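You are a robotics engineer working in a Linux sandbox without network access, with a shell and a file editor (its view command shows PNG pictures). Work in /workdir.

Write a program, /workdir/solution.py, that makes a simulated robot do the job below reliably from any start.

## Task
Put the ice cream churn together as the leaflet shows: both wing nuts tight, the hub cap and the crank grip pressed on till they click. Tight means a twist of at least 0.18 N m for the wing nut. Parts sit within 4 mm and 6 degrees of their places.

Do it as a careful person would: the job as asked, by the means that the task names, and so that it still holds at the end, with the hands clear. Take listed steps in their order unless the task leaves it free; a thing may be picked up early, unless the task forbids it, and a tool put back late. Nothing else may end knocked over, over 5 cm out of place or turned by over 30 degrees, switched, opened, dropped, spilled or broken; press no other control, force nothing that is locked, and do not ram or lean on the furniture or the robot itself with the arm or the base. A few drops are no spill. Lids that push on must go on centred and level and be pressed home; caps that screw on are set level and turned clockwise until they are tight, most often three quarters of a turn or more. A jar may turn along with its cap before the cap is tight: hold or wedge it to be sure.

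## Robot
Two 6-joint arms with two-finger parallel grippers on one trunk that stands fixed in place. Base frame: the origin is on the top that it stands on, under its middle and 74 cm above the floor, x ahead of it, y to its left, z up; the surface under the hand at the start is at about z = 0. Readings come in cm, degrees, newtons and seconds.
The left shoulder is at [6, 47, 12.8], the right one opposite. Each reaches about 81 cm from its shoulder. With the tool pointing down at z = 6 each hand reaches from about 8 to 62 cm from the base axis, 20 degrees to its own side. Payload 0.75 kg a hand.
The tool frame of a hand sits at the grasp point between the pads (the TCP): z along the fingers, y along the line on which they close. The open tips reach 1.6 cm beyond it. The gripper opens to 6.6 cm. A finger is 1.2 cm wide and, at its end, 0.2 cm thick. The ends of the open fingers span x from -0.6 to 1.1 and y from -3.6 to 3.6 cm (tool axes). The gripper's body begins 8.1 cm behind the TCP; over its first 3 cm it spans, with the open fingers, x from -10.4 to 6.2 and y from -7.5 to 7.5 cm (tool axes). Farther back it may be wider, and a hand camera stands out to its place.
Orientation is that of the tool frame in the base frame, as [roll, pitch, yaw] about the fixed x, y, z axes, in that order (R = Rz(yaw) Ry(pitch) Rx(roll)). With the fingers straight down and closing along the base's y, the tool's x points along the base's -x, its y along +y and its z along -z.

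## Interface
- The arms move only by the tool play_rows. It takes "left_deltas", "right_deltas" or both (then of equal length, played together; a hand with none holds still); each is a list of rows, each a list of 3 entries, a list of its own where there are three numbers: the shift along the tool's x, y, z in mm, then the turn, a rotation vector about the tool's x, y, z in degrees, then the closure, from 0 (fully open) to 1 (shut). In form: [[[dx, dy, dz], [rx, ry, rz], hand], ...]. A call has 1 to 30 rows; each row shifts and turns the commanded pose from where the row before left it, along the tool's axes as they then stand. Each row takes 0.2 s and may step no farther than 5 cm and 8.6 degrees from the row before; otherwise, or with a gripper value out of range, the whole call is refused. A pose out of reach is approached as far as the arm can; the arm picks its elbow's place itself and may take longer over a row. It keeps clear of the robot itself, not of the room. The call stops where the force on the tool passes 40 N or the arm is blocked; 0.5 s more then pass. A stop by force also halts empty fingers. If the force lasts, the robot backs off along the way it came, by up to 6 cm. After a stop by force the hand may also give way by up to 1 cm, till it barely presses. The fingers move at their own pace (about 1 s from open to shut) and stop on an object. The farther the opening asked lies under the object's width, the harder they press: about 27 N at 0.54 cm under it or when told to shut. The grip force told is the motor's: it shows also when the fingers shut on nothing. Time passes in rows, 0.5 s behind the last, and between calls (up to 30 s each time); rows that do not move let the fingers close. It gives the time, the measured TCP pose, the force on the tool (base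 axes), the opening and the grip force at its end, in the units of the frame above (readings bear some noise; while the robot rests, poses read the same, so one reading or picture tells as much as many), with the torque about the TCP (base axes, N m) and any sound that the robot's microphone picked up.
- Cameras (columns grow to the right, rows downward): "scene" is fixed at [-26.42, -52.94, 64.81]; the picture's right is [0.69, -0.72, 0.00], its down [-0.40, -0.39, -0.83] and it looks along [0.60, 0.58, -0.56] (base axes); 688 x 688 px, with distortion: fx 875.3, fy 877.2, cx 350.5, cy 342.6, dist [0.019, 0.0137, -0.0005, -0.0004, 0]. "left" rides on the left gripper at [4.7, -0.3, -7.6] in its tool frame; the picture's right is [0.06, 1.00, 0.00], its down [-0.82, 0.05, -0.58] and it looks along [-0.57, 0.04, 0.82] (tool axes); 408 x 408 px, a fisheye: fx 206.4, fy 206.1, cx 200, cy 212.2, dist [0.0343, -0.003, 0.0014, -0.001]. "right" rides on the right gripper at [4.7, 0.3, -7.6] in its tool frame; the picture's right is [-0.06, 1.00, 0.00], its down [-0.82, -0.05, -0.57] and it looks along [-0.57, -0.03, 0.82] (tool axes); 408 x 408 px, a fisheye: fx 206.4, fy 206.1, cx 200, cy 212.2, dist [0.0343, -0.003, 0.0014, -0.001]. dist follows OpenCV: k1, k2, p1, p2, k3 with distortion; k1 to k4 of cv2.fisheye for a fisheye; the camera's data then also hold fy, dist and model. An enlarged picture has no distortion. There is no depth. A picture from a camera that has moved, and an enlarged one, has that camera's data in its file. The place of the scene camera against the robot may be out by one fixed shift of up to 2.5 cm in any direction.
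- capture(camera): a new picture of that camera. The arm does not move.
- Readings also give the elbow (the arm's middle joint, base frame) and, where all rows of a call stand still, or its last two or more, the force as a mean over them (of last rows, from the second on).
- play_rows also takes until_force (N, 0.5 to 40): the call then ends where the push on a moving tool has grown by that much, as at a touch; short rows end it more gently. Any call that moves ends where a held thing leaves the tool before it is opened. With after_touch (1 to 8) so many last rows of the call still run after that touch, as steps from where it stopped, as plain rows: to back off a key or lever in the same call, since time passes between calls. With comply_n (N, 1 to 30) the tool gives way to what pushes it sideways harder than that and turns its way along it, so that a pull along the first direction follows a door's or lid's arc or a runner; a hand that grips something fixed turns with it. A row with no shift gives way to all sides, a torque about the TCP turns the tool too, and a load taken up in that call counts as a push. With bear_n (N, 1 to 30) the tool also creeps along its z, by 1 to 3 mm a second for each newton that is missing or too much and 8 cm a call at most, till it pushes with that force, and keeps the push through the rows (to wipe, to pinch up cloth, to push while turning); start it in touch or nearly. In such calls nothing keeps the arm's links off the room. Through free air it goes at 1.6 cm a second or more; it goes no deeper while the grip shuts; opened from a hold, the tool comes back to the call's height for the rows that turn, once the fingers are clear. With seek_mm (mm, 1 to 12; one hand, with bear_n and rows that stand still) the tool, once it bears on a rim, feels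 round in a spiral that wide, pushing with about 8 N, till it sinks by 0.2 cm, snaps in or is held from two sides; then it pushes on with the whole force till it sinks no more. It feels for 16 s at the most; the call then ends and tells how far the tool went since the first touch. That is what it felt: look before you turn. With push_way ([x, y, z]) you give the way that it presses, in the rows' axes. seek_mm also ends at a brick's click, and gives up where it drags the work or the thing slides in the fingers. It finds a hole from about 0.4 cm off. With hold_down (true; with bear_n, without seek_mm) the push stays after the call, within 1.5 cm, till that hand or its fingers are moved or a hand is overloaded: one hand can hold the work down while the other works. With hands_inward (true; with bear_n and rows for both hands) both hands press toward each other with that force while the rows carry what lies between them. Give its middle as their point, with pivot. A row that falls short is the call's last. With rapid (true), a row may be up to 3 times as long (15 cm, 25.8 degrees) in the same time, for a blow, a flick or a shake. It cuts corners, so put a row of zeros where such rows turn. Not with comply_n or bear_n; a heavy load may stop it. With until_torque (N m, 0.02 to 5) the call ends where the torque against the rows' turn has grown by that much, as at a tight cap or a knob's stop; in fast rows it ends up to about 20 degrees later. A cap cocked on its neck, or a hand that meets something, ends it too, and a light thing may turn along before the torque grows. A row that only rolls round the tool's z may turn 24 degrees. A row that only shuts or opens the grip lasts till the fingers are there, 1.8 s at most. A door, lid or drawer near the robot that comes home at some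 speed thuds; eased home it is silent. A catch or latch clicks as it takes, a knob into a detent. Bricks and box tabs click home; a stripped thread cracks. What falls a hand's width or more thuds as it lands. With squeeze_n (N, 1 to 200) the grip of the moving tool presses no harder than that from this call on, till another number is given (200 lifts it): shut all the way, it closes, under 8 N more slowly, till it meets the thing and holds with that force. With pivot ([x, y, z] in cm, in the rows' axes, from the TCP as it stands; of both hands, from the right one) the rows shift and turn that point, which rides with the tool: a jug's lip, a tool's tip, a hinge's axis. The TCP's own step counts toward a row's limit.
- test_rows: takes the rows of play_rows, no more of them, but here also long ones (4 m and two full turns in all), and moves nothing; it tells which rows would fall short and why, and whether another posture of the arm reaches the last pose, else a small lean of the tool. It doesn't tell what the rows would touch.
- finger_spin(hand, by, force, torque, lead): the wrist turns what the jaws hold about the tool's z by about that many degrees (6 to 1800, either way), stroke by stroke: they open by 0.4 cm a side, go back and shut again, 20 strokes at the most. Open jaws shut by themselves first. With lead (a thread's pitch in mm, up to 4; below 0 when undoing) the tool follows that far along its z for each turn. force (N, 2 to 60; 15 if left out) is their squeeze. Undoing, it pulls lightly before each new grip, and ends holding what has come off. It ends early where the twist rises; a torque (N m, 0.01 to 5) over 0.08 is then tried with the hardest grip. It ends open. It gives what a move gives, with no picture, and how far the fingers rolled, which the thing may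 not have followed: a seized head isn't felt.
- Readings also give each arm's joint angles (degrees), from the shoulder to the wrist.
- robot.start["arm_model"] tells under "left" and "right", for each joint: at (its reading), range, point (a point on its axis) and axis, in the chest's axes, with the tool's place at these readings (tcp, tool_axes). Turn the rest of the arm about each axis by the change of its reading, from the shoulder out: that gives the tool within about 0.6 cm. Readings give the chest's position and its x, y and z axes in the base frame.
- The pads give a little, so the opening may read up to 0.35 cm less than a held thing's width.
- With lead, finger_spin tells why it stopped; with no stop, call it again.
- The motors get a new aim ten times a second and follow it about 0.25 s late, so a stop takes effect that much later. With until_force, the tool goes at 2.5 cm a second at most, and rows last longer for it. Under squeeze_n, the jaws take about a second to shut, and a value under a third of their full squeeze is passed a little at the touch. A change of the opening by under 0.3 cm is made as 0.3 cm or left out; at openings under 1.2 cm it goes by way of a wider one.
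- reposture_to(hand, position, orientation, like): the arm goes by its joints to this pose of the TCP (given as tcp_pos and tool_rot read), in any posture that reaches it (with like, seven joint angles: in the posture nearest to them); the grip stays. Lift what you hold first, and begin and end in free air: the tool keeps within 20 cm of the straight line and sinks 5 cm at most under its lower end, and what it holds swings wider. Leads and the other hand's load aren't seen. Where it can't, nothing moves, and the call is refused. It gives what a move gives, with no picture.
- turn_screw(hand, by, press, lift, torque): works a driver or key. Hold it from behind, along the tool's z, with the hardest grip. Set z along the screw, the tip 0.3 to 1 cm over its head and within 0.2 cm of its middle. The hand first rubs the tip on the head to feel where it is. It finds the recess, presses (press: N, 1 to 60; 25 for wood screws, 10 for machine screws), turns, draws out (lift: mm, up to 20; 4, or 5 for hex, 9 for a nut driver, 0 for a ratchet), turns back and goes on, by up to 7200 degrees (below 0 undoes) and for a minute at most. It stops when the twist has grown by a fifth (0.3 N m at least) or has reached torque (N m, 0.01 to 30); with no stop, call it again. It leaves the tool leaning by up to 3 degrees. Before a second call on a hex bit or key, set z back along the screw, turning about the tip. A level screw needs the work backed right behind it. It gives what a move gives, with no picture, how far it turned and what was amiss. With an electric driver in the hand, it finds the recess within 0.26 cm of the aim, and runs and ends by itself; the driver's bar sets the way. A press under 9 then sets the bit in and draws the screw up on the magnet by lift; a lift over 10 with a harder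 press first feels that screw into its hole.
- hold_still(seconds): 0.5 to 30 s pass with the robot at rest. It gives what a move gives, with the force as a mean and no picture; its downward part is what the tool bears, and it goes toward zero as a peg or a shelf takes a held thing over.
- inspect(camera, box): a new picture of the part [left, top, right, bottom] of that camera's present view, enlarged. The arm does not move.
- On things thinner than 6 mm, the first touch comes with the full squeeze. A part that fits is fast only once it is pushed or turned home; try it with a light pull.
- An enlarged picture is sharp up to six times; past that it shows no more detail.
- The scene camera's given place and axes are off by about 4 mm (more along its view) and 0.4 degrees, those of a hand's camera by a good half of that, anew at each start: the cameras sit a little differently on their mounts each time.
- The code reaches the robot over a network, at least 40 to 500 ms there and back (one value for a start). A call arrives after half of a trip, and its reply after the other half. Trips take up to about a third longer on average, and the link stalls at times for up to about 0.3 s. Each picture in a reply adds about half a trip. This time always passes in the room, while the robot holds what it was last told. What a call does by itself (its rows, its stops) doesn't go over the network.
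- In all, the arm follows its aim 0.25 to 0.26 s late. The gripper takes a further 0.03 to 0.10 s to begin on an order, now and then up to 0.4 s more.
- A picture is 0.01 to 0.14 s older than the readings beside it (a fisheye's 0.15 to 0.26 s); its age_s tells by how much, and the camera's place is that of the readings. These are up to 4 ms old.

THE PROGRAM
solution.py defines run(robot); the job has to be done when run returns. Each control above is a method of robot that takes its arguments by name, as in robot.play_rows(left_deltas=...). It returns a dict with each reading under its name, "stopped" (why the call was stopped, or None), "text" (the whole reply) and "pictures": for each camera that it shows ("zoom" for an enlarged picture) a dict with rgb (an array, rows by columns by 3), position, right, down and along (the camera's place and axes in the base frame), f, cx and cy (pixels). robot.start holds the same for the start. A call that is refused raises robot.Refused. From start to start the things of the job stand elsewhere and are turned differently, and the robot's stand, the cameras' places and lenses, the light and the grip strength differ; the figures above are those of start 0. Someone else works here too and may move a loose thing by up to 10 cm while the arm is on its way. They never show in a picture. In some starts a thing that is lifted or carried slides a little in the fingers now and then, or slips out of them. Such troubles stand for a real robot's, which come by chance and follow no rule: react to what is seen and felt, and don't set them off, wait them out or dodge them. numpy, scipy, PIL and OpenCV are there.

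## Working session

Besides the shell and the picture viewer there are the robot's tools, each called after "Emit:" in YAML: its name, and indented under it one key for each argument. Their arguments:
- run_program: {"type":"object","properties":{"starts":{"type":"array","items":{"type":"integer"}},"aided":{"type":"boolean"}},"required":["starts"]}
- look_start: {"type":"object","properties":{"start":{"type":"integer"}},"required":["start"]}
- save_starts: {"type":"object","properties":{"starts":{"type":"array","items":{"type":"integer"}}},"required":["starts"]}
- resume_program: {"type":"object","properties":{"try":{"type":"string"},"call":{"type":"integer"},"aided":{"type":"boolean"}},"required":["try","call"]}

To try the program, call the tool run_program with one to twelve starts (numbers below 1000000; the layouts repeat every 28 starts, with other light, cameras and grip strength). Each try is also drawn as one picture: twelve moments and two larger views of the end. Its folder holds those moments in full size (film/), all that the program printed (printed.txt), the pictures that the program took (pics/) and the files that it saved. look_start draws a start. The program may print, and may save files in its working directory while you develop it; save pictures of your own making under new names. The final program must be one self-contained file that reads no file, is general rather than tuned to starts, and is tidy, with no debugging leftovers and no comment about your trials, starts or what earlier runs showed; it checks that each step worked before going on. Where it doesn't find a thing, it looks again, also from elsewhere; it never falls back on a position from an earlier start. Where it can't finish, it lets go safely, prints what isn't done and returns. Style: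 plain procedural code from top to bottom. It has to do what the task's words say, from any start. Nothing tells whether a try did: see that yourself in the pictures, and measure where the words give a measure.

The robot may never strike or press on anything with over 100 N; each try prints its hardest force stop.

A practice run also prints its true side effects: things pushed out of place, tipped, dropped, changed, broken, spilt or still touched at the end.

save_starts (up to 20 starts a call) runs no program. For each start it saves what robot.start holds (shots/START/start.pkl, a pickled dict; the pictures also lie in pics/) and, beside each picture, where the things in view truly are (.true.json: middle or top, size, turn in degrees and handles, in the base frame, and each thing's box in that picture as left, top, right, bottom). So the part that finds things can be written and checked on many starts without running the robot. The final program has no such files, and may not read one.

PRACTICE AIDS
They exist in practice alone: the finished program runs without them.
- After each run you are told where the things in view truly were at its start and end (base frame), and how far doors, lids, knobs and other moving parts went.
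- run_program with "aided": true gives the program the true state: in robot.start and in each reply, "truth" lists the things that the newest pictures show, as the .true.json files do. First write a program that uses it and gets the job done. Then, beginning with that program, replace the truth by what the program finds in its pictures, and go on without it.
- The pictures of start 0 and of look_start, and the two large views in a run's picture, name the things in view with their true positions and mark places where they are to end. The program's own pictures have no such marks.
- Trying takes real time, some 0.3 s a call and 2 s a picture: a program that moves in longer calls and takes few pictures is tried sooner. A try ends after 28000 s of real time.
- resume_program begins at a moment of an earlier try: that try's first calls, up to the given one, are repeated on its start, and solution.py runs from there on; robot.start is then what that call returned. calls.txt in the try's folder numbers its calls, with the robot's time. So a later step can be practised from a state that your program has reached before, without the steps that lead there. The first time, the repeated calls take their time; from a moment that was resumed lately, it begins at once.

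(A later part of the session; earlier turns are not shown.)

```bash
cd /workdir; cat parts/h_skills.py
```

```text
# ---------------------------------------------------------------- taking and setting down

def middle_of(name):
    return apply(place_of(name), MESHES[kind(name)]['middle'])


def landmarks(name=None):
    """Things besides the named one that help to place the cameras."""
    return [other for other in ('tub', 'block', 'bridge', 'crank')
            if other in frames and other != name and frames[other]['parent'] not in HANDS]


def watch_load(robot, hand, name):
    """Measures how a part sits in the fingers, between which it may have slid or swung. Gives whether it was seen."""
    if look(robot, hand, [name], apply(place_of(name), (0, 0, HOLDS[kind(name)][1])), 3.5)[name] >= MATCH:
        return True
    pads, down = grip_point(name), unit(place_of(hand)[2, :3] * (-1, 0, -1))
    slides = [pads @ ry(angle) @ shift(way * down) @ inv(pads) for angle in range(-40, 41, 10) for way in np.arange(0, 4, 0.5)]
    radius = 2 + MESHES[kind(name)]['radius']
    return any(catch_up(shoot(robot, camera, middle_of(name), radius), name, slides, 0.4, (4, 4, 10), pads) for camera in (hand, 'scene'))


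def check_hold(robot, hand, name):
    """Makes sure that a part is still held about as it was."""
    pads = grip_point(name)
    if not watch_load(robot, hand, name) or norm((grip_point(name) - pads)[:3, 3]) > 1:
        raise Setback('the %s has slid in the fingers' % name)


def check_ends(robot, hand, name):
    """The ends of the can, and of the cap, look much alike. Makes sure that the part does not lie end for end."""
    middle, T, gain = MESHES[name]['middle'], place_of(name), 0
    flip = shift(middle) @ rx(180) @ shift(-middle)
    for camera in (hand, 'scene'):
        for end in (0, 2):
            picture = shoot(robot, camera, apply(T, middle * end), 3.5)
            if picture is not None:
                gain += np.subtract(*[refined(picture, name, U, 0)[0] for U in (T @ flip, T)])
                say('  ends', camera, end, gain); debug_picture(picture, name, T)
    if gain > 0.06:
        relabel(name, flip)
        raise Setback('the %s lies the other way round' % name)


def lose(robot, hand, name):
    """A part is not where it was thought to be. It is looked for close by, or else forgotten."""
    middle = middle_of(name)
    if not catch_up(shoot(robot, hand), name, [np.eye(4)], (1, 1, 0.05), (0.3, 0.3, 8), inv(place_of(name)) @ shift(middle)):
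        forget(name)
        if kind(name) not in LARGE and middle[2] < 5:
            recognise(shoot(robot, hand, middle, 5), [name], middle * (1, 1, 0) + (0, 0, 0.5))
    raise Setback('the %s is not as it was' % name)


def take(robot, name, hand, same, grasp, anyhow=False):
    """Grips a part, lifts it and measures how it sits in the fingers."""
    def tool(back):
        T = levelled(name) @ grasp
        lowest = height_of(carried(T, finger_points(width)))
        to_table = lowest < 0.08 or (kind(name) == 'nut' and lean(place_of(name)) > 45 and lowest < 1)
        return T @ shift(0, 0, to_table * (lowest - 0.08) / -T[2, 2] - back)

    relabel(name, same)
    width, height = HOLDS[kind(name)][:2]
    park(robot, other_hand(hand))
    set_opening(robot, hand, opening_for(name, 2.2))
    travel(robot, hand, joints_for(hand, tool(BACK_OFF))[0])
    for back in (BACK_OFF, 2.5):
        settle(robot, hand, tool(back), 0.4)
        if look(robot, hand, [name, *landmarks(name)], apply(place_of(name), (0, 0, height)), 3.5, back > 3)[name] < 0.5:
            lose(robot, hand, name)
        if back > 3 and name in ('can', 'cap') and (name in last_places or lean(place_of(name)) > 45):
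            check_ends(robot, hand, name)
        set_opening(robot, hand, opening_for(name, 1.3))
    settle(robot, hand, tool(0.6), 0.12)
    if wing_down(name):
        sink(robot, hand, lambda height: shift(0, 0, height) @ tool(0), 0.4)
        go_straight(robot, hand, place_of(hand))
    else:
        settle(robot, hand, tool(0), 0.12, tries=2)
    if norm(miss(hand, tool(0))) > 0.6:
        loosen(name, (0.5, 0.5, 0.5), 5)
        raise Setback('the hand does not get to the %s' % name)
    set_opening(robot, hand, 0)
    if not (0.5 if anyhow else width - 0.6) < arms[hand]['opening'] < width + 0.3:
        forget(name)
        raise Setback('the fingers missed the %s' % name)
    attach(name, hand)
    anchor = apply(frames[name]['pose'], (0, 0, height))
    assume(name, hand, shift(0, -anchor[1], 0) @ frames[name]['pose'], (0.2, 0.04, 0.2), (2, 4, 3), inv(frames[name]['pose']) @ shift(anchor))
    if anyhow:
        loosen(name, 0.3, (3, 3, 20), grip_point(name))
    elif kind(name) == 'nut':
        loosen(name, 0, (0, 0, 10))
    _, _, seat, entry, _, _ = SEATS[kind(name)]
    lowest = height_of(carried(place_of(name), skin(name)))
    retreat(robot, hand, (0, 0, LIFT if lowest < 1.5 else max(seat + entry + 2 - lowest, 1)))
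    say('  held', arms[hand]['opening'])
    check_hold(robot, hand, name)


def setting_costs(hand, name, poses, rise):
    """The cost of setting a part down in each of these poses, as it is now held."""
    tools = poses @ inv(frames[name]['pose'])
    costs = pose_costs(hand, tools, rise, opening_for(name, 1.0), obstacles([name]))
    return costs + np.abs(joints_for(hand, tools)[0] - arms[hand]['joints'])[:, 5] / 400


def choose_pose(hand, name, poses, rise):
    costs = setting_costs(hand, name, poses, rise)
    if not np.isfinite(costs.min()):
        raise Setback('the %s cannot be set down as it is held' % name)
    return costs.argmin()


def let_go(robot, hand, name, parent):
    go_straight(robot, hand, place_of(hand))
    attach(name, parent)
    loosen(name, 0.15, 2)
    set_opening(robot, hand, opening_for(name, 1.2))
    retreat(robot, hand, -BACK_OFF * place_of(hand)[:3, 2])


def sink(robot, hand, tool, height):
    """Lowers the hand along tool(height) in short steps until something stops it. Gives the height reached."""
    pushes = []
    while height > -0.5:
        height = max(height - 0.6, -0.05) if height > 0.1 else height - 0.25
        pushes.append(go_straight(robot, hand, tool(height), 0.3)[hand + '_mean force'][2])
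        lag = miss(hand, tool(height))[2]
        say('   sink %.2f' % height, miss(hand, tool(height)), pushes[-1])
        if lag > (0.3 if height > 0 else 0.15) or (height < 0 and pushes[-1] > pushes[0] + 9):
            break
    return height + lag


def set_down(robot, hand, name, poses):
    """Sets a held part on the table in one of these poses."""
    def tool(height):
        return shift(0, 0, height) @ goal @ inv(frames[name]['pose'])

    goal = poses[choose_pose(hand, name, poses, LIFT)]
    travel(robot, hand, joints_for(hand, tool(LIFT))[0])
    if watch_load(robot, hand, name):
        settle(robot, hand, tool(1.5), 0.3)
        look(robot, hand, [name, *landmarks(name)], middle_of(name), 3.5)
        settle(robot, hand, tool(0.6), 0.2)
        sink(robot, hand, tool, 0.6)
    else:
        sink(robot, hand, tool, LIFT)
    let_go(robot, hand, name, None)
    assume_resting(name, settled(name, place_of(name)), 0.4, 10)
    look(robot, hand, [name, *landmarks(name)], middle_of(name), 3.5)


# ---------------------------------------------------------------- putting parts on the tub

# For each kind: what it is first centred on and what at last, the height of its seat in the tub's frame,
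# the height above that at which it enters, how true it must be there, and how high it may stay when let go.
SEATS = {'can': ('tub', 'tub', 1.8, 8.0, 0.3, 0.3), 'dasher': ('can', 'can', 2.18, 11.2, 0.12, 0.3),
         'lid': ('dasher', 'can', 12.74, 7.4, 0.12, 0.3), 'bridge': ('tub', 'tub', 15.62, 4.5, 0.2, 0.3),
         'bush': ('dasher', 'bridge', 15.8, 4.35, 0.12, 0.6), 'nut': ('tub', 'tub', 17.35, 0.2, 0.06, 0.33),
         'crank': ('dasher', 'dasher', 17.8, 2.35, 0.08, 0.45), 'cap': ('dasher', 'dasher', 19.3, 0.85, 0.08, 0.45),
         'grip': ('crank', 'crank', 18.5, 2.05, 0.08, 1.5)}
# Where a part does not go in, the loose one beneath it may have been knocked askew and is looked for anew.
BENEATH = {'dasher': 'can', 'lid': 'dasher', 'bridge': 'lid', 'bush': 'bridge', 'cap': 'crank'}


def fitted():
    return [name for name in PARTS if name in frames and frames[name]['parent'] == 'tub']


def seats_for(name, centre):
    """The poses in the tub's frame that a part may take, centred on another part."""
    sort, height = kind(name), SEATS[kind(name)][2]
    if sort == 'nut':
        taken = [frames[other]['pose'][0, 3] for other in fitted() if kind(other) == 'nut' and other != name]
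        return np.vstack([shift(x, 0, height) @ equal_frames('bush') for x in (STUD_X, -STUD_X) if all(x * t < 0 for t in taken)])
    T = inv(place_of('tub')) @ place_of(centre)
    if sort == 'grip':
        return T @ shift(CRANK_THROW, 0, 0.7) @ equal_frames(name)
    x, y, _ = apply(T, (0, 0, {'can': 11.5, 'dasher': 17.5}.get(centre, 0)))
    return shift(x, y, height) @ (rz(np.array([0, 180])) if sort == 'crank' else equal_frames(name))


def off_seat(name):
    """A part's pose as seen from the nearest of its seats."""
    offs = inv(seats_for(name, SEATS[kind(name)][1])) @ inv(place_of('tub')) @ place_of(name)
    return min(offs, key=lambda T: norm(T[:3, 3]) + norm(turn_of(T)) / 100)


def watch_tub(robot):
    """Measures the tub with the scene camera, allowing for a push. If it has been moved far, finds it anew."""
    loosen('tub', (0.25, 0.25, 0), (0, 0, 2))
    picture = shoot(robot, 'scene', middle_of('tub'), 13)
    plain = study(picture, ['tub']).get('tub')
    if plain is None:
        return
    pushed = measure(picture, 'tub', max(plain, MATCH) + 0.04, ('tub', (1.3, 1.3, 0), (0, 0, 9))) or 0
    if pushed > plain + 0.04: say('  tub pushed', plain, pushed)  # dev
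    if plain < MATCH and pushed < MATCH + 0.04:
        picture = shoot(robot, 'scene', middle_of('tub'), 24)
        score, T = best_guess(picture, 'tub', [middle_of('tub')], 11)
        say('  tub anew', score)
        if score > MATCH + 0.05:
            T = max(T @ equal_frames('tub'), key=lambda U: U[:3, 0] @ place_of('tub')[:3, 0])
            assume_resting('tub', settled('tub', T), 1.5, 5)
            measure(picture, 'tub')


def crank_axis(name):
    """The upright axis that the crank swings round, in a part's frame."""
    return inv(place_of(name)) @ shift(place_of('crank')[:3, 3])


def follow_crank(picture, name):
    """Finds the crank, or the grip on it, anew if it has swung round. Gives how well it then matches."""
    axis = crank_axis(name)
    return catch_up(picture, name, axis @ rz(np.arange(0, 360, 7.5)) @ inv(axis), (0.05, 0.05, 0.1), (1, 1, 5), axis)


def look_at_churn(robot, hand, name, height=0.0):
    """Measures a part together with the tub and the parts that show on it. Gives how well the part matched."""
    watch_tub(robot)
    for other in fitted():
        loose = other in ('dasher', 'crank', 'bridge')
        loosen(other, (0.03, 0.03, 0.02), (0.1, 0.1, 2) if loose else 0.1)
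    shown = [other for other in fitted() if other not in ('can', 'lid') or 'bridge' not in fitted()]
    pointer = 'grip' if 'grip' in fitted() else 'crank'
    if pointer == 'grip':
        loosen('grip', 0, (0, 0, 2), crank_axis('grip'))
    scores = look(robot, hand, sorted({name, *landmarks(), *shown}), apply(place_of(name), (0, 0, height)), 3.5)
    for camera in (hand, 'scene'):
        if pointer in fitted() and scores[pointer] < MATCH:
            scores[pointer] = follow_crank(shoot(robot, camera, place_of('crank')[:3, 3] + (0, 0, 1.5), 8), pointer)
    if pointer == 'grip':
        # On its pin, the grip shows better than the crank itself where that points.
        hub = frames['crank']['pose'][:3, 3]
        throw = (frames['grip']['pose'][:3, 3] - hub) * (1, 1, 0)
        if abs(norm(throw) - CRANK_THROW) < 0.6:
            assume('crank', 'tub', shift(hub) @ rz(heading(throw)) @ ry(2.5), 0.02, 0.3)
    return scores[name]


def shows(robot, hand, name):
    """Is a part on the churn to be seen about where it is believed to be?"""
    height = MESHES[kind(name)]['points'][:, 2].max() - 0.8
    if look_at_churn(robot, hand, name, height) >= MATCH:
        return True
    loosen(name, (0.25, 0.25, 0.7), 6)
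    find_turn(shoot(robot, hand, middle_of(name), 3.5), name)
    return look_at_churn(robot, hand, name, height) >= MATCH


def seated(name):
    off = off_seat(name)
    say('  seated?', name, off[:3, 3], 'lean %.1f' % lean(off), 'turn %.1f' % heading(off[:3, 0]))
    return norm(off[:2, 3]) < 0.6 and off[2, 3] < SEATS[kind(name)][5] + 0.2 and lean(off) < 12


def confirm(robot, hand, name):
    """Makes sure that a part is on its seat. One that has clicked is never taken for lost or loose."""
    if not shows(robot, hand, name):
        if name not in latched:
            forget(name)
        raise Setback('the %s is not to be seen on its seat' % name)
    if not seated(name) and name not in latched:
        attach(name, None)
        raise Setback('the %s is not on its seat' % name)


def line_up(robot, hand, tool, height, within, points):
    """Comes down to just above a height in small steps, anew until the points on the tool arrive true."""
    for last in (False, False, True):
        for above in (0.9, 0.6, 0.35):
            step_to(robot, hand, tool(height + above), 0.5)
        say('   lined', miss(hand, tool(height + 0.35), points))
        if last or norm(miss(hand, tool(height + 0.35), points)[:2]) < within:
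            return
        step_to(robot, hand, tool(height + 1.3), 0.5)


def feel_round(robot, hand, tool, height, radius, swing):
    """Rubs a part that has caught on an edge round in a spiral, out and back, with a light push."""
    t = np.linspace(0, 1, 28)
    r = radius * np.minimum((t / 0.75) ** 0.7, (1 - t) / 0.25)
    way = [tool(height - 0.05, shift(x, y, 0) @ rz(a)) for x, y, a in zip(r * np.cos(22 * t), r * np.sin(22 * t), swing * np.sin(9.4 * t))]
    follow(robot, hand, [joints_for(hand, T)[0] for T in way], (0, 0, -4))
    say('   felt round', height, '->', height + miss(hand, tool(height))[2])
    return height + miss(hand, tool(height))[2]


def push_down(robot, hand, forces):
    """Pushes straight down, harder and harder, until it clicks."""
    T, aim, push = place_of(hand), np.zeros(3), 0
    downward = joints_for(hand, shift(0, 0, -0.3) @ T)[0] - arms[hand]['joints']
    for force in forces:
        if 'click' in heard or push > 31:
            return
        aim = np.r_[np.clip(aim - 0.4 * miss(hand, T), -0.5, 0.5)[:2], min(miss(hand, T)[2], 0) - 0.05]
        command = command_for(hand, joints_for(hand, shift(aim) @ T)[0], downward, (0, 0, -force))
        push = send(robot, hand, [command] * 3)[hand + '_mean force'][2]
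        say('   press', force, miss(hand, T), push)


def put_on(robot, hand, name):
    """Carries a held part to the tub, lowers it to its seat and lets go."""
    def tool(height, nudge=np.eye(4)):
        entry, seat = seats_for(name, guide)[k], seats_for(name, base)[k]
        T = between(seat, entry, [np.clip((height - 1.1) / 0.6, 0, 1)])[0] @ shift(0, 0, height) @ nudge
        return place_of('tub') @ T @ inv(frames[name]['pose'])

    guide, base, _, height, within, highest = SEATS[kind(name)]
    watch_tub(robot)
    k = choose_pose(hand, name, place_of('tub') @ seats_for(name, base), height + 2)
    if name == 'bridge':
        # From right above, the bridge hides the tub from the hand's camera.
        beside = tool(height + 2) @ shift(0, np.array([8, -8]), 0)
        travel(robot, hand, joints_for(hand, beside[reach_room(hand, beside).argmax()])[0])
        look_at_churn(robot, hand, name)
    # The dasher can slide far down and still be held, so it arrives with more room under it.
    above = max(rise for rise in (2, 3, 4, 5) if rise == 2 or (name == 'dasher' and reach_room(hand, tool(height + rise)) > 1))
    travel(robot, hand, joints_for(hand, tool(height + above))[0])
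    if above > 2:
        check_hold(robot, hand, name)
    for _ in range(5):
        for _ in range(2):
            settle(robot, hand, tool(height + 1.2), 0.2, tries=3)
            if look_at_churn(robot, hand, name) < MATCH:
                check_hold(robot, hand, name)
            if norm(miss(hand, tool(height + 1.2))) < 0.3:
                break
        holes = [(STUD_X, 0, 0), (-STUD_X, 0, 0)] if name == 'bridge' else [(0, 0, 0)]
        line_up(robot, hand, tool, height, within, apply(frames[name]['pose'], holes))
        height, within = sink(robot, hand, tool, height + 0.35), 0.08
        if kind(name) == 'nut':
            look_at_churn(robot, hand, name)
            say('  nut held', off_seat(name)[:3, 3]); against_truth([name], 'tub')
            if norm(off_seat(name)[:2, 3]) < 0.17 and off_seat(name)[2, 3] < highest:
                break
            height = SEATS['nut'][3]
            step_to(robot, hand, shift(0, 0, 1.2) @ place_of(hand), 0.5)
            continue
        while height > highest:
            caught, height = height, feel_round(robot, hand, tool, height, 0.22, {'crank': 8, 'bridge': 1}.get(name, 0))
            if height > caught - 0.2:
                break
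            height = sink(robot, hand, tool, height)
        say('  stopped at', height); against_truth([name], 'tub')
        if height < highest:
            break
    else:
        if name in BENEATH:
            forget(BENEATH[name])
        raise Setback('the %s does not go in' % name)
    if name == 'bush':
        push_down(robot, hand, range(4, 23, 3))
    if name == 'crank':
        # A swing to either side, as wide as the square's play, lines the dasher up as well.
        follow(robot, hand, [joints_for(hand, tool(height + 0.05, rz(angle)))[0] for angle in (3, 5, 5, 5, 0, -5, -5, -5, -2, 0)])
    let_go(robot, hand, name, 'tub')
    if name == 'crank':
        loosen(name, 0, (0, 4, 0))
    confirm(robot, hand, name)


# ---------------------------------------------------------------- working with the fingertips

TIP_X = 0.4


def tip_at(point, stance, roll, back=0.0, x=TIP_X):
    """The tool's pose with its fingertips at a point; a stance is the bearing and the tilt of the tool."""
    return shift(point) @ pointing(*stance) @ rz(roll) @ shift(-x, 0, -1.6 - back)


def choose_stance(name, point, sweeps, opening):
    """The hand, the stance and the first roll of the sweep that leave the most room."""
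    options = [(hand, (heading(point - SHOULDER[hand]) + off, tilt), rolls) for hand in HANDS
               for tilt in (0, 6, 12, 18, 24) for off in range(-90, 91, 45) for rolls in sweeps]
    boxes, costs = obstacles([name]), []
    for hand, stance, rolls in options:
        ways = np.stack([tip_at(point, stance, rolls, back) for back in (0, 3)], 1)
        costs.append(awkwardness(hand, ways, opening, boxes).max() + (stance[1] / 12) ** 2 + norm(point - SHOULDER[hand]) / 40)
    if not np.isfinite(min(costs)):
        raise Setback('no hand gets at the %s' % name)
    hand, stance, rolls = options[np.argmin(costs)]
    return hand, stance, rolls[0]


def press_home(robot, name):
    """Presses a part from above with the shut fingers until it clicks."""
    def tool(height):
        return tip_at(apply(place_of(name), (0, 0, top)) + (0, 0, height), stance, roll)

    top = MESHES[name]['points'][:, 2].max()
    hand, stance, roll = choose_stance(name, apply(place_of(name), (0, 0, top)), np.array([[-90], [90]]), 0)
    say('stance', hand, stance, roll)
    park(robot, other_hand(hand))
    set_opening(robot, hand, 4.8)
    travel(robot, hand, joints_for(hand, tool(3))[0])
    settle(robot, hand, tool(1.8), 0.2, tries=3)
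    confirm(robot, hand, name)
    set_opening(robot, hand, 0.2)
    settle(robot, hand, tool(0.6), 0.1)
    sink(robot, hand, tool, 0.6)
    push_down(robot, hand, range(4, 43, 2))
    if 'click' in heard:
        latched.add(name)
    step_to(robot, hand, shift(0, 0, 1.0) @ place_of(hand), 0.3)
    retreat(robot, hand, (0, 0, 1.7))
    set_opening(robot, hand, 4.8)
    heard.clear()
    for other in {name, 'grip'} & set(fitted()):
        loosen(other, (0.2, 0.2, 0.4), 3)
    confirm(robot, hand, name)
    say('pressed', latched, off_seat(name)[:3, 3], frames[name]['pose'][:3, 3], lean(frames[name]['pose'])); against_truth([name, 'crank', 'grip'], 'tub')
    if name == 'cap' and 'grip' in latched and lean(frames['grip']['pose']) < 4.8:
        # A cap that was levered off may have sprung back by itself: it then bears the whole push and holds the crank level.
        latched.add(name)
    if name not in latched:
        raise Setback('the %s has not clicked' % name)


def trim_crank(robot):
    """Leads the crank by its grip until it lies along the bridge."""
    def tool(back):
        return tip_at(apply(place_of('grip'), (0, 0, 2.2)), stance, roll, back)

    for _ in range(8):
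        say('trim', heading(off_seat('crank')[:3, 0]))
        if abs(heading(off_seat('crank')[:3, 0])) < 2.5:
            return
        hand, stance, roll = choose_stance('grip', middle_of('grip'), np.arange(-90, 91, 15)[:, None], 4.2)
        park(robot, other_hand(hand))
        set_opening(robot, hand, 4.2)
        travel(robot, hand, joints_for(hand, tool(5))[0])
        settle(robot, hand, tool(3), 0.2, tries=3)
        confirm(robot, hand, 'grip')
        settle(robot, hand, tool(0), 0.1)
        set_opening(robot, hand, 2.3)
        swing, axis = rz(np.clip(-heading(off_seat('crank')[:3, 0]), -22, 22)), crank_axis('grip')
        relabel('grip', axis @ swing @ inv(axis))
        loosen('grip', (0.2, 0.2, 0.05), 1)
        settle(robot, hand, tool(0), 0.05, tries=3)
        set_opening(robot, hand, 4.2)
        retreat(robot, hand, -3 * place_of(hand)[:3, 2])
        confirm(robot, hand, 'grip')
        against_truth(['crank', 'dasher', 'tub'])
    if abs(heading(off_seat('crank')[:3, 0])) > 5:
        raise Setback('the crank does not stay along the bridge')


# The half-open fingers straddle a nut's hub and drive its wings like a fork.
FORK_OPENING, CLEAR_OPENING, FORK_PLAY, STROKE = 2.15, 5.3, 43, 230
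NUT_SEAT, PITCH, TIGHT = 16.8, 0.1, 0.32


def screw_down(robot, name):
    """Turns a nut that sits on its stud until it is tight: in swift strokes of the last joint while it runs free,
    then in short steps with both fingers bearing evenly on the wings."""
    def fork(roll, back=0.0, x=TIP_X):
        return tip_at(apply(place_of(name), (0, 0, 0.6 + stance[1] / 50)), stance, roll, back, x)

    def roll_of(frame):
        return heading((inv(fork(0)) @ place_of(frame))[:3, 0])

    def across():
        return first - 15 + (roll_of(name) - first + 15) % 180

    sweeps = np.array([[-145], [-115], [-85]]) + np.linspace(0, STROKE + 10, 9)
    hand, stance, first = choose_stance(name, apply(place_of(name), (0, 0, 0.9)), sweeps, CLEAR_OPENING)
    say('stance', hand, stance, first)
    park(robot, other_hand(hand))
    set_opening(robot, hand, CLEAR_OPENING)
    travel(robot, hand, joints_for(hand, fork(across(), 3))[0])
    settle(robot, hand, fork(across(), 1.3), 0.2, tries=3)
    confirm(robot, hand, name)
    free = True
    for stroke in range(28):
        free = free and frames[name]['pose'][2, 3] > NUT_SEAT + 0.15
        begin, torque, x = across(), 0.0, 0 if free else TIP_X
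        roll_by(robot, hand, begin - roll_of(hand), 22)
        settle(robot, hand, fork(begin, 0, x), 0.15, [(x, 0, 1.6)], tries=3)
        say('    fork', miss(hand, fork(begin, 0, x), [(x, 0, 1.6)]), 'free', free, 'begin %.0f' % begin)
        set_opening(robot, hand, FORK_OPENING)
        stopped = not free or roll_by(robot, hand, first + STROKE - begin, 20 if stroke else 9, until_torque=0.15)['stopped']
        while stopped and torque < TIGHT and roll_of(hand) < first + STROKE + (15 if torque > 0.1 else -5):
            step = max(np.clip((TIGHT - torque) / 0.016, 3, 18), begin + FORK_PLAY - 10 - roll_of(hand))
            reply = go_straight(robot, hand, fork(roll_of(hand) + step), 2.5)
            torque = -np.dot(reply[hand + '_torque'], place_of(hand)[:3, 2])
            if torque > 0.08: say('    more', roll_of(hand), torque)  # dev
        turned = max(roll_of(hand) - begin - FORK_PLAY, 0)
        relabel(name, shift(0, 0, -turned * PITCH / 360) @ rz(-turned))
        loosen(name, (0.01, 0.01, 0.02), (0.2, 0.2, 8))
        set_opening(robot, hand, CLEAR_OPENING)
        watch_tub(robot)
        picture = shoot(robot, hand, middle_of(name), 3.5)
        study(picture, ['bridge'])
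        was = place_of(name)  # dev
        find_turn(picture, name)
        if (study(picture, [name]).get(name) or 0) < MATCH:
            confirm(robot, hand, name)
        say('  nut z %.2f' % frames[name]['pose'][2, 3], 'coasted %.0f' % wrap(heading((inv(was) @ place_of(name))[:3, 0]), 180)); against_truth([name], 'tub')
        if torque >= TIGHT and frames[name]['pose'][2, 3] < NUT_SEAT + 0.25:
            return retreat(robot, hand, -4 * place_of(hand)[:3, 2])
    raise Setback('the %s does not get tight' % name)
```

```bash
cd /workdir; cat build.py dev/hooks.py dev/common.py dev/xr.py dev/xd.py dev/xe.py dev/cs.py dev/p1.py dev/sum.py; ls runs | tail -30
```

```text
import sys,glob,json,re
src=''.join(open(f).read() for f in sorted(glob.glob('/workdir/parts/*.py')))
mode=sys.argv[1] if len(sys.argv)>1 else 'final'
if mode!='final':
    cfg={}
    for a in sys.argv[2:]:
        k,v=a.split('=',1)
        try: cfg[k]=json.loads(v)
        except Exception: cfg[k]=v
    json.dump(cfg,open('/workdir/dev/cfg.json','w'))
    src+=open('/workdir/dev/hooks.py').read()+open('/workdir/dev/common.py').read()+open(f'/workdir/dev/{mode}.py').read()
else:
    src=''.join(l for l in src.splitlines(True) if not re.match(r'\s*(say|against_truth|checkpoint|debug_picture)\(',l) and not l.rstrip().endswith('# dev'))
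    assert not re.search(r'\b(say|against_truth|checkpoint|debug_picture)\(',src)
open('/workdir/solution.py','w').write(src)
compile(src,'solution.py','exec'); print('built',mode,src.count('\n'),'lines')


# ================================================================ DEV HOOKS
import sys, os, json, pickle, time, traceback, glob
np.set_printoptions(precision=2, suppress=True, linewidth=200)
DEV = dict(calls=0, truth={}, n=0, t0=time.time(), sheet=[], time=0)
FULL = {'churn tub': 'tub', 'freezer can': 'can', 'dasher': 'dasher', 'can lid': 'lid', 'churn bridge': 'bridge', 'brass bush': 'bush', 'churn crank': 'crank', 'wing nut': 'nut', 'hub cap': 'cap', 'crank grip': 'grip', 'dasher block': 'block', 'ice cream churn leaflet': 'leaflet'}
CENTRE = {'tub': (0, 0, 8.8), 'can': (0, 0, 5.8), 'dasher': (0, 0, 9), 'lid': (0, 0, 1.15), 'bridge': (0, 0, .57), 'bush': (0, 0, 1.05), 'crank': (2.35, 0, 1.4), 'nut': (0, 0, 1.0), 'cap': (0, 0, .85), 'grip': (0, 0, 2.05), 'block': (0, 0, 1.2), 'leaflet': (0, 9.65, 13.3)}
def truth_poses(t):
    k = FULL[t['name']]
    Rs = [rz(t['yaw'])] if t['tilt'] < 20 else [rz(t['yaw'] + a) @ rx(t['tilt']) for a in (0, 90, 180, 270)]
    if k == 'crank': Rs.append(rz(t['yaw'] + 180))
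    return [shift(t['centre']) @ R @ shift(-np.array(CENTRE[k])) for R in Rs]
def draw(pic, names, size=None):
    im = np.clip(255 * (pic['rgb'] / 255.) ** 0.7, 0, 255).astype(np.uint8)
    C = inv(place_of(pic['camera']))
    for k, name in enumerate(names):
        if name not in frames: continue
        T = C @ place_of(name)
        P = outline(pic, shape_of(name), T, *blockers_in(pic['camera'], name), most=600)[0]
        for x, y in np.round(pixels(pic, apply(T, P))).astype(int):
            im[y, x] = [(0, 255, 0), (0, 255, 255), (255, 255, 0), (255, 0, 255)][k % 4]
    return im
def save(name, im): cv2.imwrite(name, im[..., ::-1], [cv2.IMWRITE_JPEG_QUALITY, 93])
def say(*a): print('[%d]' % DEV['calls'], *a)
class Spy:
    def __init__(s, r): s._r = r; s.start = r.start; s.Refused = r.Refused
    def __getattr__(s, n):
        f = getattr(s._r, n)
        def g(**k):
            DEV['calls'] += 1
            r = f(**k)
            DEV['time'] = r.get('time_s', DEV['time'])
            if r.get('truth'): DEV['truth'] = r['truth']
            odd = [l for l in r['text'].split('\n') if not l.startswith(('left_', 'right_', 'time_s', 'chest', 'left joints', 'right joints')) and l.strip()] if n not in ('capture', 'inspect') else []
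            if odd or r.get('stopped'): say(n, 'stopped:', r.get('stopped'), odd, {k: v for k, v in r.items() if 'sound' in k})
            DEV['last'] = r
            return r
        return g
_study = study
def study(picture, names):
    if picture is None: return {}
    before = {n: place_of(n) for n in names if n in frames}
    out = _study(picture, names)
    if CFG.get('sheets', True):
        DEV['n'] += 1; os.makedirs('looks', exist_ok=True)
        save('looks/%03d.jpg' % DEV['n'], draw(picture, [n for n in names if out.get(n) is not None]))
    say('  pic', DEV['n'], picture['camera'], 'f%d' % picture['f'], ' '.join('%s %.2f' % (n, s) for n, s in out.items() if s is not None))
    return out
def debug_picture(pic, name, T):
    im = np.clip(255 * (pic['rgb'] / 255.) ** 0.7, 0, 255).astype(np.uint8)
    if T is not None:
        V = inv(place_of(pic['camera'])) @ T
        for x, y in np.round(pixels(pic, apply(V, outline(pic, shape_of(name), V, most=600)[0]))).astype(int): im[y, x] = (0, 255, 0)
    DEV['n'] += 1; os.makedirs('looks', exist_ok=True); save('looks/%03d.jpg' % DEV['n'], im); say('  pic', DEV['n'])
def against_truth(names, ref=None):
    def err(n):
        c = apply(place_of(n), CENTRE[kind(n)])
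        ts = [t for t in DEV['truth'] if FULL.get(t['name']) == kind(n)]
        if not ts: return None
        t = min(ts, key=lambda t: norm(c - t['centre']))
        return c - t['centre'], t
    e0 = err(ref) if ref else None
    for n in names:
        e = err(n) if n in frames else None
        if e: say('   truth', n, e[1]['centre'], 'yaw', e[1]['yaw'], 'tilt', e[1]['tilt'], '| belief-truth', e[0] - (e0[0] if e0 else 0), 'yaw %.0f tilt %.1f' % (heading(place_of(n)[:3, 0]), lean(place_of(n))))
def checkpoint(label):
    pickle.dump(dict(root=root, frames=frames, arms=arms, calls=DEV['calls'], n=DEV['n']), open('ck_%s.pkl' % label.replace(' ', '_'), 'wb'))
    say('== checkpoint', label, 'sim %.0f s, real %.0f s' % (DEV['time'], time.time() - DEV['t0']))
def restore(path):
    d = pickle.load(open(path, 'rb')); root[:] = d['root']; frames.clear(); frames.update(d['frames']); arms.update(d['arms']); DEV['calls'] = d['calls']; latched.update(CFG.get('latched', []))
CFG = json.load(open('/workdir/dev/cfg.json'))
def aided_find(robot):
    for h in HANDS:
        study(dict(robot.start['pictures'][h], camera=h + ' camera'), [h + ' fingers'])
    for h in HANDS:
        C = shift(SHOULDER[h] * (1, 1, 0)) @ rz(83 if h == 'left' else -83)
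    th = list(robot.start['truth'])
    for t in json.load(open('/workdir/dev/layouts.json'))[str(int(os.getcwd().split('start')[-1].split('_')[0]) % 28)]:
        if not any(t['name'] == u['name'] and norm(np.array(t['centre']) - u['centre']) < 3 for u in th): th.append(t)
    nuts = ['first nut', 'second nut']; cand = {}
    for t in th:
        if t['name'] in FULL:
            k = FULL[t['name']]; n = nuts.pop(0) if k == 'nut' else k
            cand[n] = truth_poses(t); rest(n, cand[n][0], 0.3, 1)
    pics = [dict(robot.start['pictures']['scene'], camera='scene')] + [dict(robot.start['pictures'][h], camera=h + ' camera') for h in HANDS]
    for p in pics: study(p, ['tub', 'block'])
    for h in HANDS: park(robot, h)
    study(shoot(robot, 'scene'), ['tub', 'block', 'bridge'])
    for n, Ts in cand.items():
        if len(Ts) > 1:
            pic = shoot(robot, 'scene', middle_of(n), 5); sc = []
            for T in Ts:
                frames[n]['pose'] = T; sc.append((measure(pic, n, 2) or 0) if pic else 0)
                if pic:
                    V = inv(place_of('scene')) @ T; P, D = outline(pic, shape_of(n), V); A = spread(V, 0.15, 2)
                    sc[-1] = fine_fit(pic, shape_of(n), V, A, (), *rough_fit(pic, V, A, P, D))[2] or 0
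            say(n, 'hyp', np.array(sc)); rest(n, Ts[int(np.argmax(sc))], 0.15, 2)
rest=assume_resting
real_run=run
def run(robot):
    sys.stdout = open('log.txt', 'w', buffering=1)
    robot = Spy(robot)
    try:
        if CFG.get('resume'):
            restore(CFG['resume'])
        main(robot)
    except Exception:
        traceback.print_exc(file=sys.stdout)
    checkpoint('end'); sys.stdout=sys.__stdout__; print(''.join(l for l in open('log.txt') if not l.startswith('['))[-1500:])
_survey=survey
def survey(robot):
    _survey(robot); say('missing',missing()); against_truth(THINGS); checkpoint('survey')
def main(robot):
    if not CFG.get('resume'): return real_run(robot)
    for name in PARTS[PARTS.index(CFG['part']):]:
        if not do_step(robot,name): break
    stand_clear(robot)
# practice: lets parts fall on purpose. CFG['drops'] = {start: [[part, moment], ...]}; moment: lift, way, above, side
START = int(os.getcwd().split('start')[-1].split('_')[0])
DROPS = [tuple(d) for d in CFG['drops'].get(str(START), [])]
rng = np.random.default_rng(START)
def drop(robot, hand, name, moment):
    if (name, moment) in DROPS:
        DROPS.remove((name, moment)); say('DROP', name, moment)
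        if moment == 'above':
            go_straight(robot, hand, shift(*rng.normal(0, 0.25, 2), 0.8) @ place_of(hand))
        if moment == 'side':
            poses = np.vstack([T @ equal_frames(name) for T in table_poses(name, RESTS[name][1:2])])
            set_down(robot, hand, name, poses)
            if START % 2:
                m = MESHES[name]['middle']; relabel(name, shift(m) @ rx(180) @ shift(-m)); say('FLIPPED')
            raise Setback('laid down on purpose')
        set_opening(robot, hand, min(arms[hand]['opening'] + 0.5, 6.6)); set_opening(robot, hand, 0)
        against_truth([name])
        raise Setback('dropped on purpose')
_take = take
def take(robot, name, hand, *a, **k):
    _take(robot, name, hand, *a, **k); drop(robot, hand, name, 'lift'); drop(robot, hand, name, 'side')
_line_up = line_up
def line_up(robot, hand, *a):
    drop(robot, hand, held_by(hand), 'above'); _line_up(robot, hand, *a)
_do = do_step
def do_step(robot, name):
    if not DROPS and name not in BENEATH.values() or not DROPS and DEV.get('extra'): return False
    if not DROPS: DEV['extra'] = True
    return _do(robot, name)
def main(robot):
    real_run(robot)
# practice: lets parts fall on purpose. CFG['drops'] = {start: [[part, moment], ...]}; moment: lift, way, above, side
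START = int(os.getcwd().split('start')[-1].split('_')[0])
DROPS = [tuple(d) for d in CFG['drops'].get(str(START), [])]
rng = np.random.default_rng(START)
def drop(robot, hand, name, moment):
    if (name, moment) in DROPS:
        DROPS.remove((name, moment)); say('DROP', name, moment)
        if moment == 'above':
            go_straight(robot, hand, shift(*rng.normal(0, 0.5, 2), 0.8) @ place_of(hand))
        if moment == 'side':
            poses = np.vstack([T @ equal_frames(name) for T in table_poses(name, RESTS[name][1:2])])
            set_down(robot, hand, name, poses)
            if START % 2:
                m = MESHES[name]['middle']; relabel(name, shift(m) @ rx(180) @ shift(-m)); say('FLIPPED')
            raise Setback('laid down on purpose')
        set_opening(robot, hand, min(arms[hand]['opening'] + 0.5, 6.6)); set_opening(robot, hand, 0)
        against_truth([name])
        raise Setback('dropped on purpose')
_take = take
def take(robot, name, hand, *a, **k):
    _take(robot, name, hand, *a, **k); drop(robot, hand, name, 'lift'); drop(robot, hand, name, 'side')
_line_up = line_up
def line_up(robot, hand, *a):
    drop(robot, hand, held_by(hand), 'above'); _line_up(robot, hand, *a)
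_do = do_step
def do_step(robot, name):
    if not DROPS and name not in BENEATH.values() or not DROPS and DEV.get('extra'): return False
    if not DROPS: DEV['extra'] = True
    return _do(robot, name)
_fa = find_again
def find_again(robot, name):
    if over_tub(last_places[name]):
        _, base, z, entry, _, _ = SEATS[kind(name)]
        seat = min(place_of('tub') @ seats_for(name, base), key=lambda T: norm((T - last_places[name])[:3, 3]))
        hand, pictures = churn_pictures(robot, name, apply(seat, MESHES[kind(name)]['middle']) + (0, 0, entry / 2))
        pickle.dump(dict(root=root, frames=frames, arms=arms, last=last_places, name=name, pictures=pictures, truth=DEV['truth']), open('case_%s.pkl' % name.replace(' ', '_'), 'wb'))
        for p in pictures: debug_picture(p, name, seat)
        t = [t for t in DEV['truth'] if FULL.get(t['name']) == kind(name)]
        say('CASE', name, t, apply(seat, CENTRE[kind(name)]))
        t = min(t, key=lambda t: norm(apply(seat, CENTRE[kind(name)]) - t['centre']))
        if t['centre'][2] > 5 and norm(apply(seat, CENTRE[kind(name)]) - t['centre']) > 0.8: raise KeyboardInterrupt
    _fa(robot, name)
def main(robot):
    try: real_run(robot)
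    except KeyboardInterrupt: pass
import glob,sys
exec(open('/workdir/dev/lib.py').read())
def load(f):
    d=pickle.load(open(f,'rb')); root[:]=d['root']; frames.clear(); frames.update(d['frames']); arms.update(d['arms']); last_places.clear(); last_places.update(d.get('last',{})); DEV['truth']=d.get('truth',[]); return d
def over(pic,name,T,size=330):
    im=np.clip(255*(pic['rgb']/255.)**0.7,0,255).astype(np.uint8)
    view,bl=sight(pic,name); k=size/len(im); im=cv2.resize(im,(size,size),interpolation=cv2.INTER_AREA)
    if T is not None:
        V=view@T
        for x,y in np.round(pixels(pic,apply(V,outline(pic,shape_of(name),V,*bl,most=400)[0]))*k).astype(int).clip(0,size-1): im[y,x]=(0,255,0)
    return im
def sheet(ims,cols,f='/workdir/pics/a.png'):
    ims=ims+[ims[0]*0]*(-len(ims)%cols)
    cv2.imwrite(f,np.vstack([np.hstack(ims[i:i+cols]) for i in range(0,len(ims),cols)])[...,::-1])
if __name__=='__main__' and len(sys.argv)>1 and sys.argv[1]=='show':
    ims=[]
    for f in sys.argv[2:]:
        d=load('/workdir/runs/'+f); print(f,[(p['camera'],int(p['f'])) for p in d['pictures']])
        row=[over(p,d['name'],None,270) for p in d['pictures']]; ims+=row+[row[0]*0]*(3-len(row))
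    sheet(ims,6)
import re
def sub(f,a,b,n=1):
    p='/workdir/parts/'+f; s=open(p).read()
    assert s.count(a)==n,(f,a,s.count(a)); open(p,'w').write(s.replace(a,b))
def func(f,name,new):
    p='/workdir/parts/'+f; s=open(p).read()
    m=re.search(r'^def '+name+r'\(.*?(?=\n\n\n|\Z)',s,re.S|re.M); assert m,name
    open(p,'w').write(s[:m.start()]+new.strip('\n')+('\n' if m.end()==len(s) else '')+s[m.end():])
import sys,glob,re
for d in sorted(glob.glob('/workdir/runs/'+sys.argv[1]+'_*'),key=lambda d:int(d.split('start')[-1])):
    L=open(d+'/log.txt').read().split('\n'); print('==',d.split('/')[-1],'layout',int(d.split('start')[-1])%28)
    last=''
    for l in L:
        m=re.match(r'\[(\d+)\]',l)
        if m: last=m.group(1)
        if l.startswith('Setback') or 'Error' in l or 'followed' in l or 'tub anew' in l or 'tub pushed' in l: print('  ',last,l[:130])
    print('   sounds',[(re.match(r'\[(\d+)',l).group(1),re.search(r'heard: ([a-z, ]*)',l).group(1)) for l in L if 'heard:' in l])
    print('   plans',[l.split('plan ')[1].split(' [')[0].replace(' None','!').replace('tilt ','') for l in L if '] plan ' in l])
    print('   trim',[l.split()[-1][:5] for l in L if '] trim' in l], [l.split('|')[0].split('truth')[1] for l in L if 'truth grip' in l][-1:])
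040_start63
040_start67
040_start68
040_start69
040_start70
040_start71
040_start72
040_start73
040_start74
040_start75
041_start60
041_start70
041_start76
041_start77
041_start78
041_start79
041_start80
041_start81
041_start82
041_start83
042_start84
042_start85
042_start86
042_start87
043_start84
043_start85
043_start86
043_start87
043_start88
043_start89
```

```bash
cd /workdir; cp -r parts parts_bak_043; python build.py; python -m pyflakes solution.py 2>/dev/null | head; grep -n "say(\|# dev" solution.py | head
```

```text
built final 2166 lines
```

Emit:
run_program:
  starts: [90,91]

```text
start 90: the program ran to its end; ended at 1483 s after 1051 calls; force stops 0; side effects: none; picture: runs/044_start90/film.png
truly, at the start (base frame, cm): churn tub middle [22.2, 3.7, 8.8], turned 174.0 degrees; freezer can middle [20.4, 36.8, 5.8], turned -116.0 degrees; dasher middle [29.6, 22.8, 9.0], turned 17.0 degrees; can lid middle [39.3, 8.1, 1.2], turned -177.0 degrees; churn bridge middle [43.7, -20.3, 0.6], turned -109.0 degrees; brass bush middle [41.9, 16.4, 1.1], turned -156.0 degrees; churn crank middle [29.3, -14.7, 1.4], turned 147.0 degrees; wing nut middle [21.7, 22.7, 0.8], turned 168.0 degrees; wing nut middle [19.6, -14.7, 0.8], turned 146.0 degrees; hub cap middle [20.2, -7.8, 0.9], turned 14.0 degrees; crank grip middle [44.0, -0.9, 1.2], turned -51.0 degrees; ice cream churn leaflet middle [61.0, 2.6, 13.3], turned -87.0 degrees; dasher block middle [41.8, 29.5, 1.2], turned -90.0 degrees; pump collar middle [37.8, -49.0, 1.7], turned -90.0 degrees; dosing cup middle [28.3, -56.0, 2.6], turned -90.0 degrees; square pump jar middle [39.8, -58.0, 5.3], turned -84.0 degrees
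truly, at the end (base frame, cm): churn tub middle [22.2, 3.8, 8.8], turned 173.0 degrees; freezer can middle [22.3, 3.7, 7.6], turned -164.0 degrees; can lid middle [22.3, 3.6, 13.9], turned -171.0 degrees; churn bridge middle [22.2, 3.7, 16.2], turned 173.0 degrees; brass bush middle [22.2, 3.6, 16.8], turned -157.0 degrees; churn crank middle [19.8, 3.9, 19.1], turned 171.0 degrees; wing nut middle [30.4, 2.8, 17.8], turned 39.0 degrees; wing nut middle [14.1, 4.7, 17.8], turned -78.0 degrees; hub cap middle [22.2, 3.6, 20.2], turned -56.0 degrees; crank grip middle [17.1, 4.3, 20.5], turned 15.0 degrees; pump stand middle [32.3, -75.0, 1.5], turned -90.0 degrees; dosing cup middle [28.3, -56.0, 2.6], turned -90.0 degrees; square pump jar middle [39.8, -58.0, 5.3], turned -84.0 degrees; pump barrel middle [39.8, -89.0, 6.1], turned -90.0 degrees; pump collar middle [37.8, -49.0, 1.7], turned -90.0 degrees
Setback with the first nut: stopped in row 5 (right hand): the held thing left the tool; the commanded pose is now the measured one.
The churn is together.

start 91: the program ran to its end; ended at 1203 s after 980 calls; force stops 0; side effects: none; picture: runs/044_start91/film.png
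truly, at the start (base frame, cm): churn tub middle [14.2, 15.9, 8.8], turned -65.0 degrees; freezer can middle [19.5, 61.6, 5.8], turned -10.0 degrees; dasher middle [30.5, 32.0, 9.0], turned -43.0 degrees; can lid middle [29.6, 53.3, 1.2], turned 38.0 degrees; churn bridge middle [41.8, -3.1, 0.6], turned 115.0 degrees; brass bush middle [33.2, 62.8, 1.1], turned 179.0 degrees; churn crank middle [40.0, 34.1, 1.4], turned 52.0 degrees; wing nut middle [48.3, 19.3, 0.8], turned -159.0 degrees; wing nut middle [26.8, 41.7, 0.8], turned -93.0 degrees; hub cap middle [22.7, -14.9, 0.9], turned -157.0 degrees; crank grip middle [40.5, 16.0, 1.2], turned -51.0 degrees; square pump jar middle [39.8, -38.0, 5.3], turned -84.0 degrees; pump stand middle [32.3, -55.0, 1.5], turned -90.0 degrees; dosing cup middle [28.3, -36.0, 2.6], turned -90.0 degrees; pump barrel middle [39.8, -69.0, 6.1], turned -90.0 degrees; pump collar middle [37.8, -29.0, 1.7], turned -90.0 degrees
truly, at the end (base frame, cm): churn tub middle [14.2, 16.0, 8.8], turned -66.0 degrees; can lid middle [14.2, 16.0, 13.9], turned -54.0 degrees; churn bridge middle [14.2, 15.9, 16.2], turned 113.0 degrees; brass bush middle [14.2, 15.9, 16.8], turned 87.0 degrees; churn crank middle [15.2, 13.7, 19.1], turned -65.0 degrees; wing nut middle [10.9, 23.5, 17.8], turned 67.0 degrees; wing nut middle [17.5, 8.5, 17.8], turned -7.0 degrees; hub cap middle [14.2, 15.9, 20.2], turned -21.0 degrees; crank grip middle [16.4, 11.2, 20.5], turned 126.0 degrees; pump barrel middle [39.8, -69.0, 6.1], turned -90.0 degrees; pump stand middle [32.3, -55.0, 1.5], turned -90.0 degrees; pump plunger middle [39.8, -78.5, 6.0], turned -90.0 degrees; drying block middle [39.8, -76.0, 1.7], turned -90.0 degrees
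The churn is together.
```

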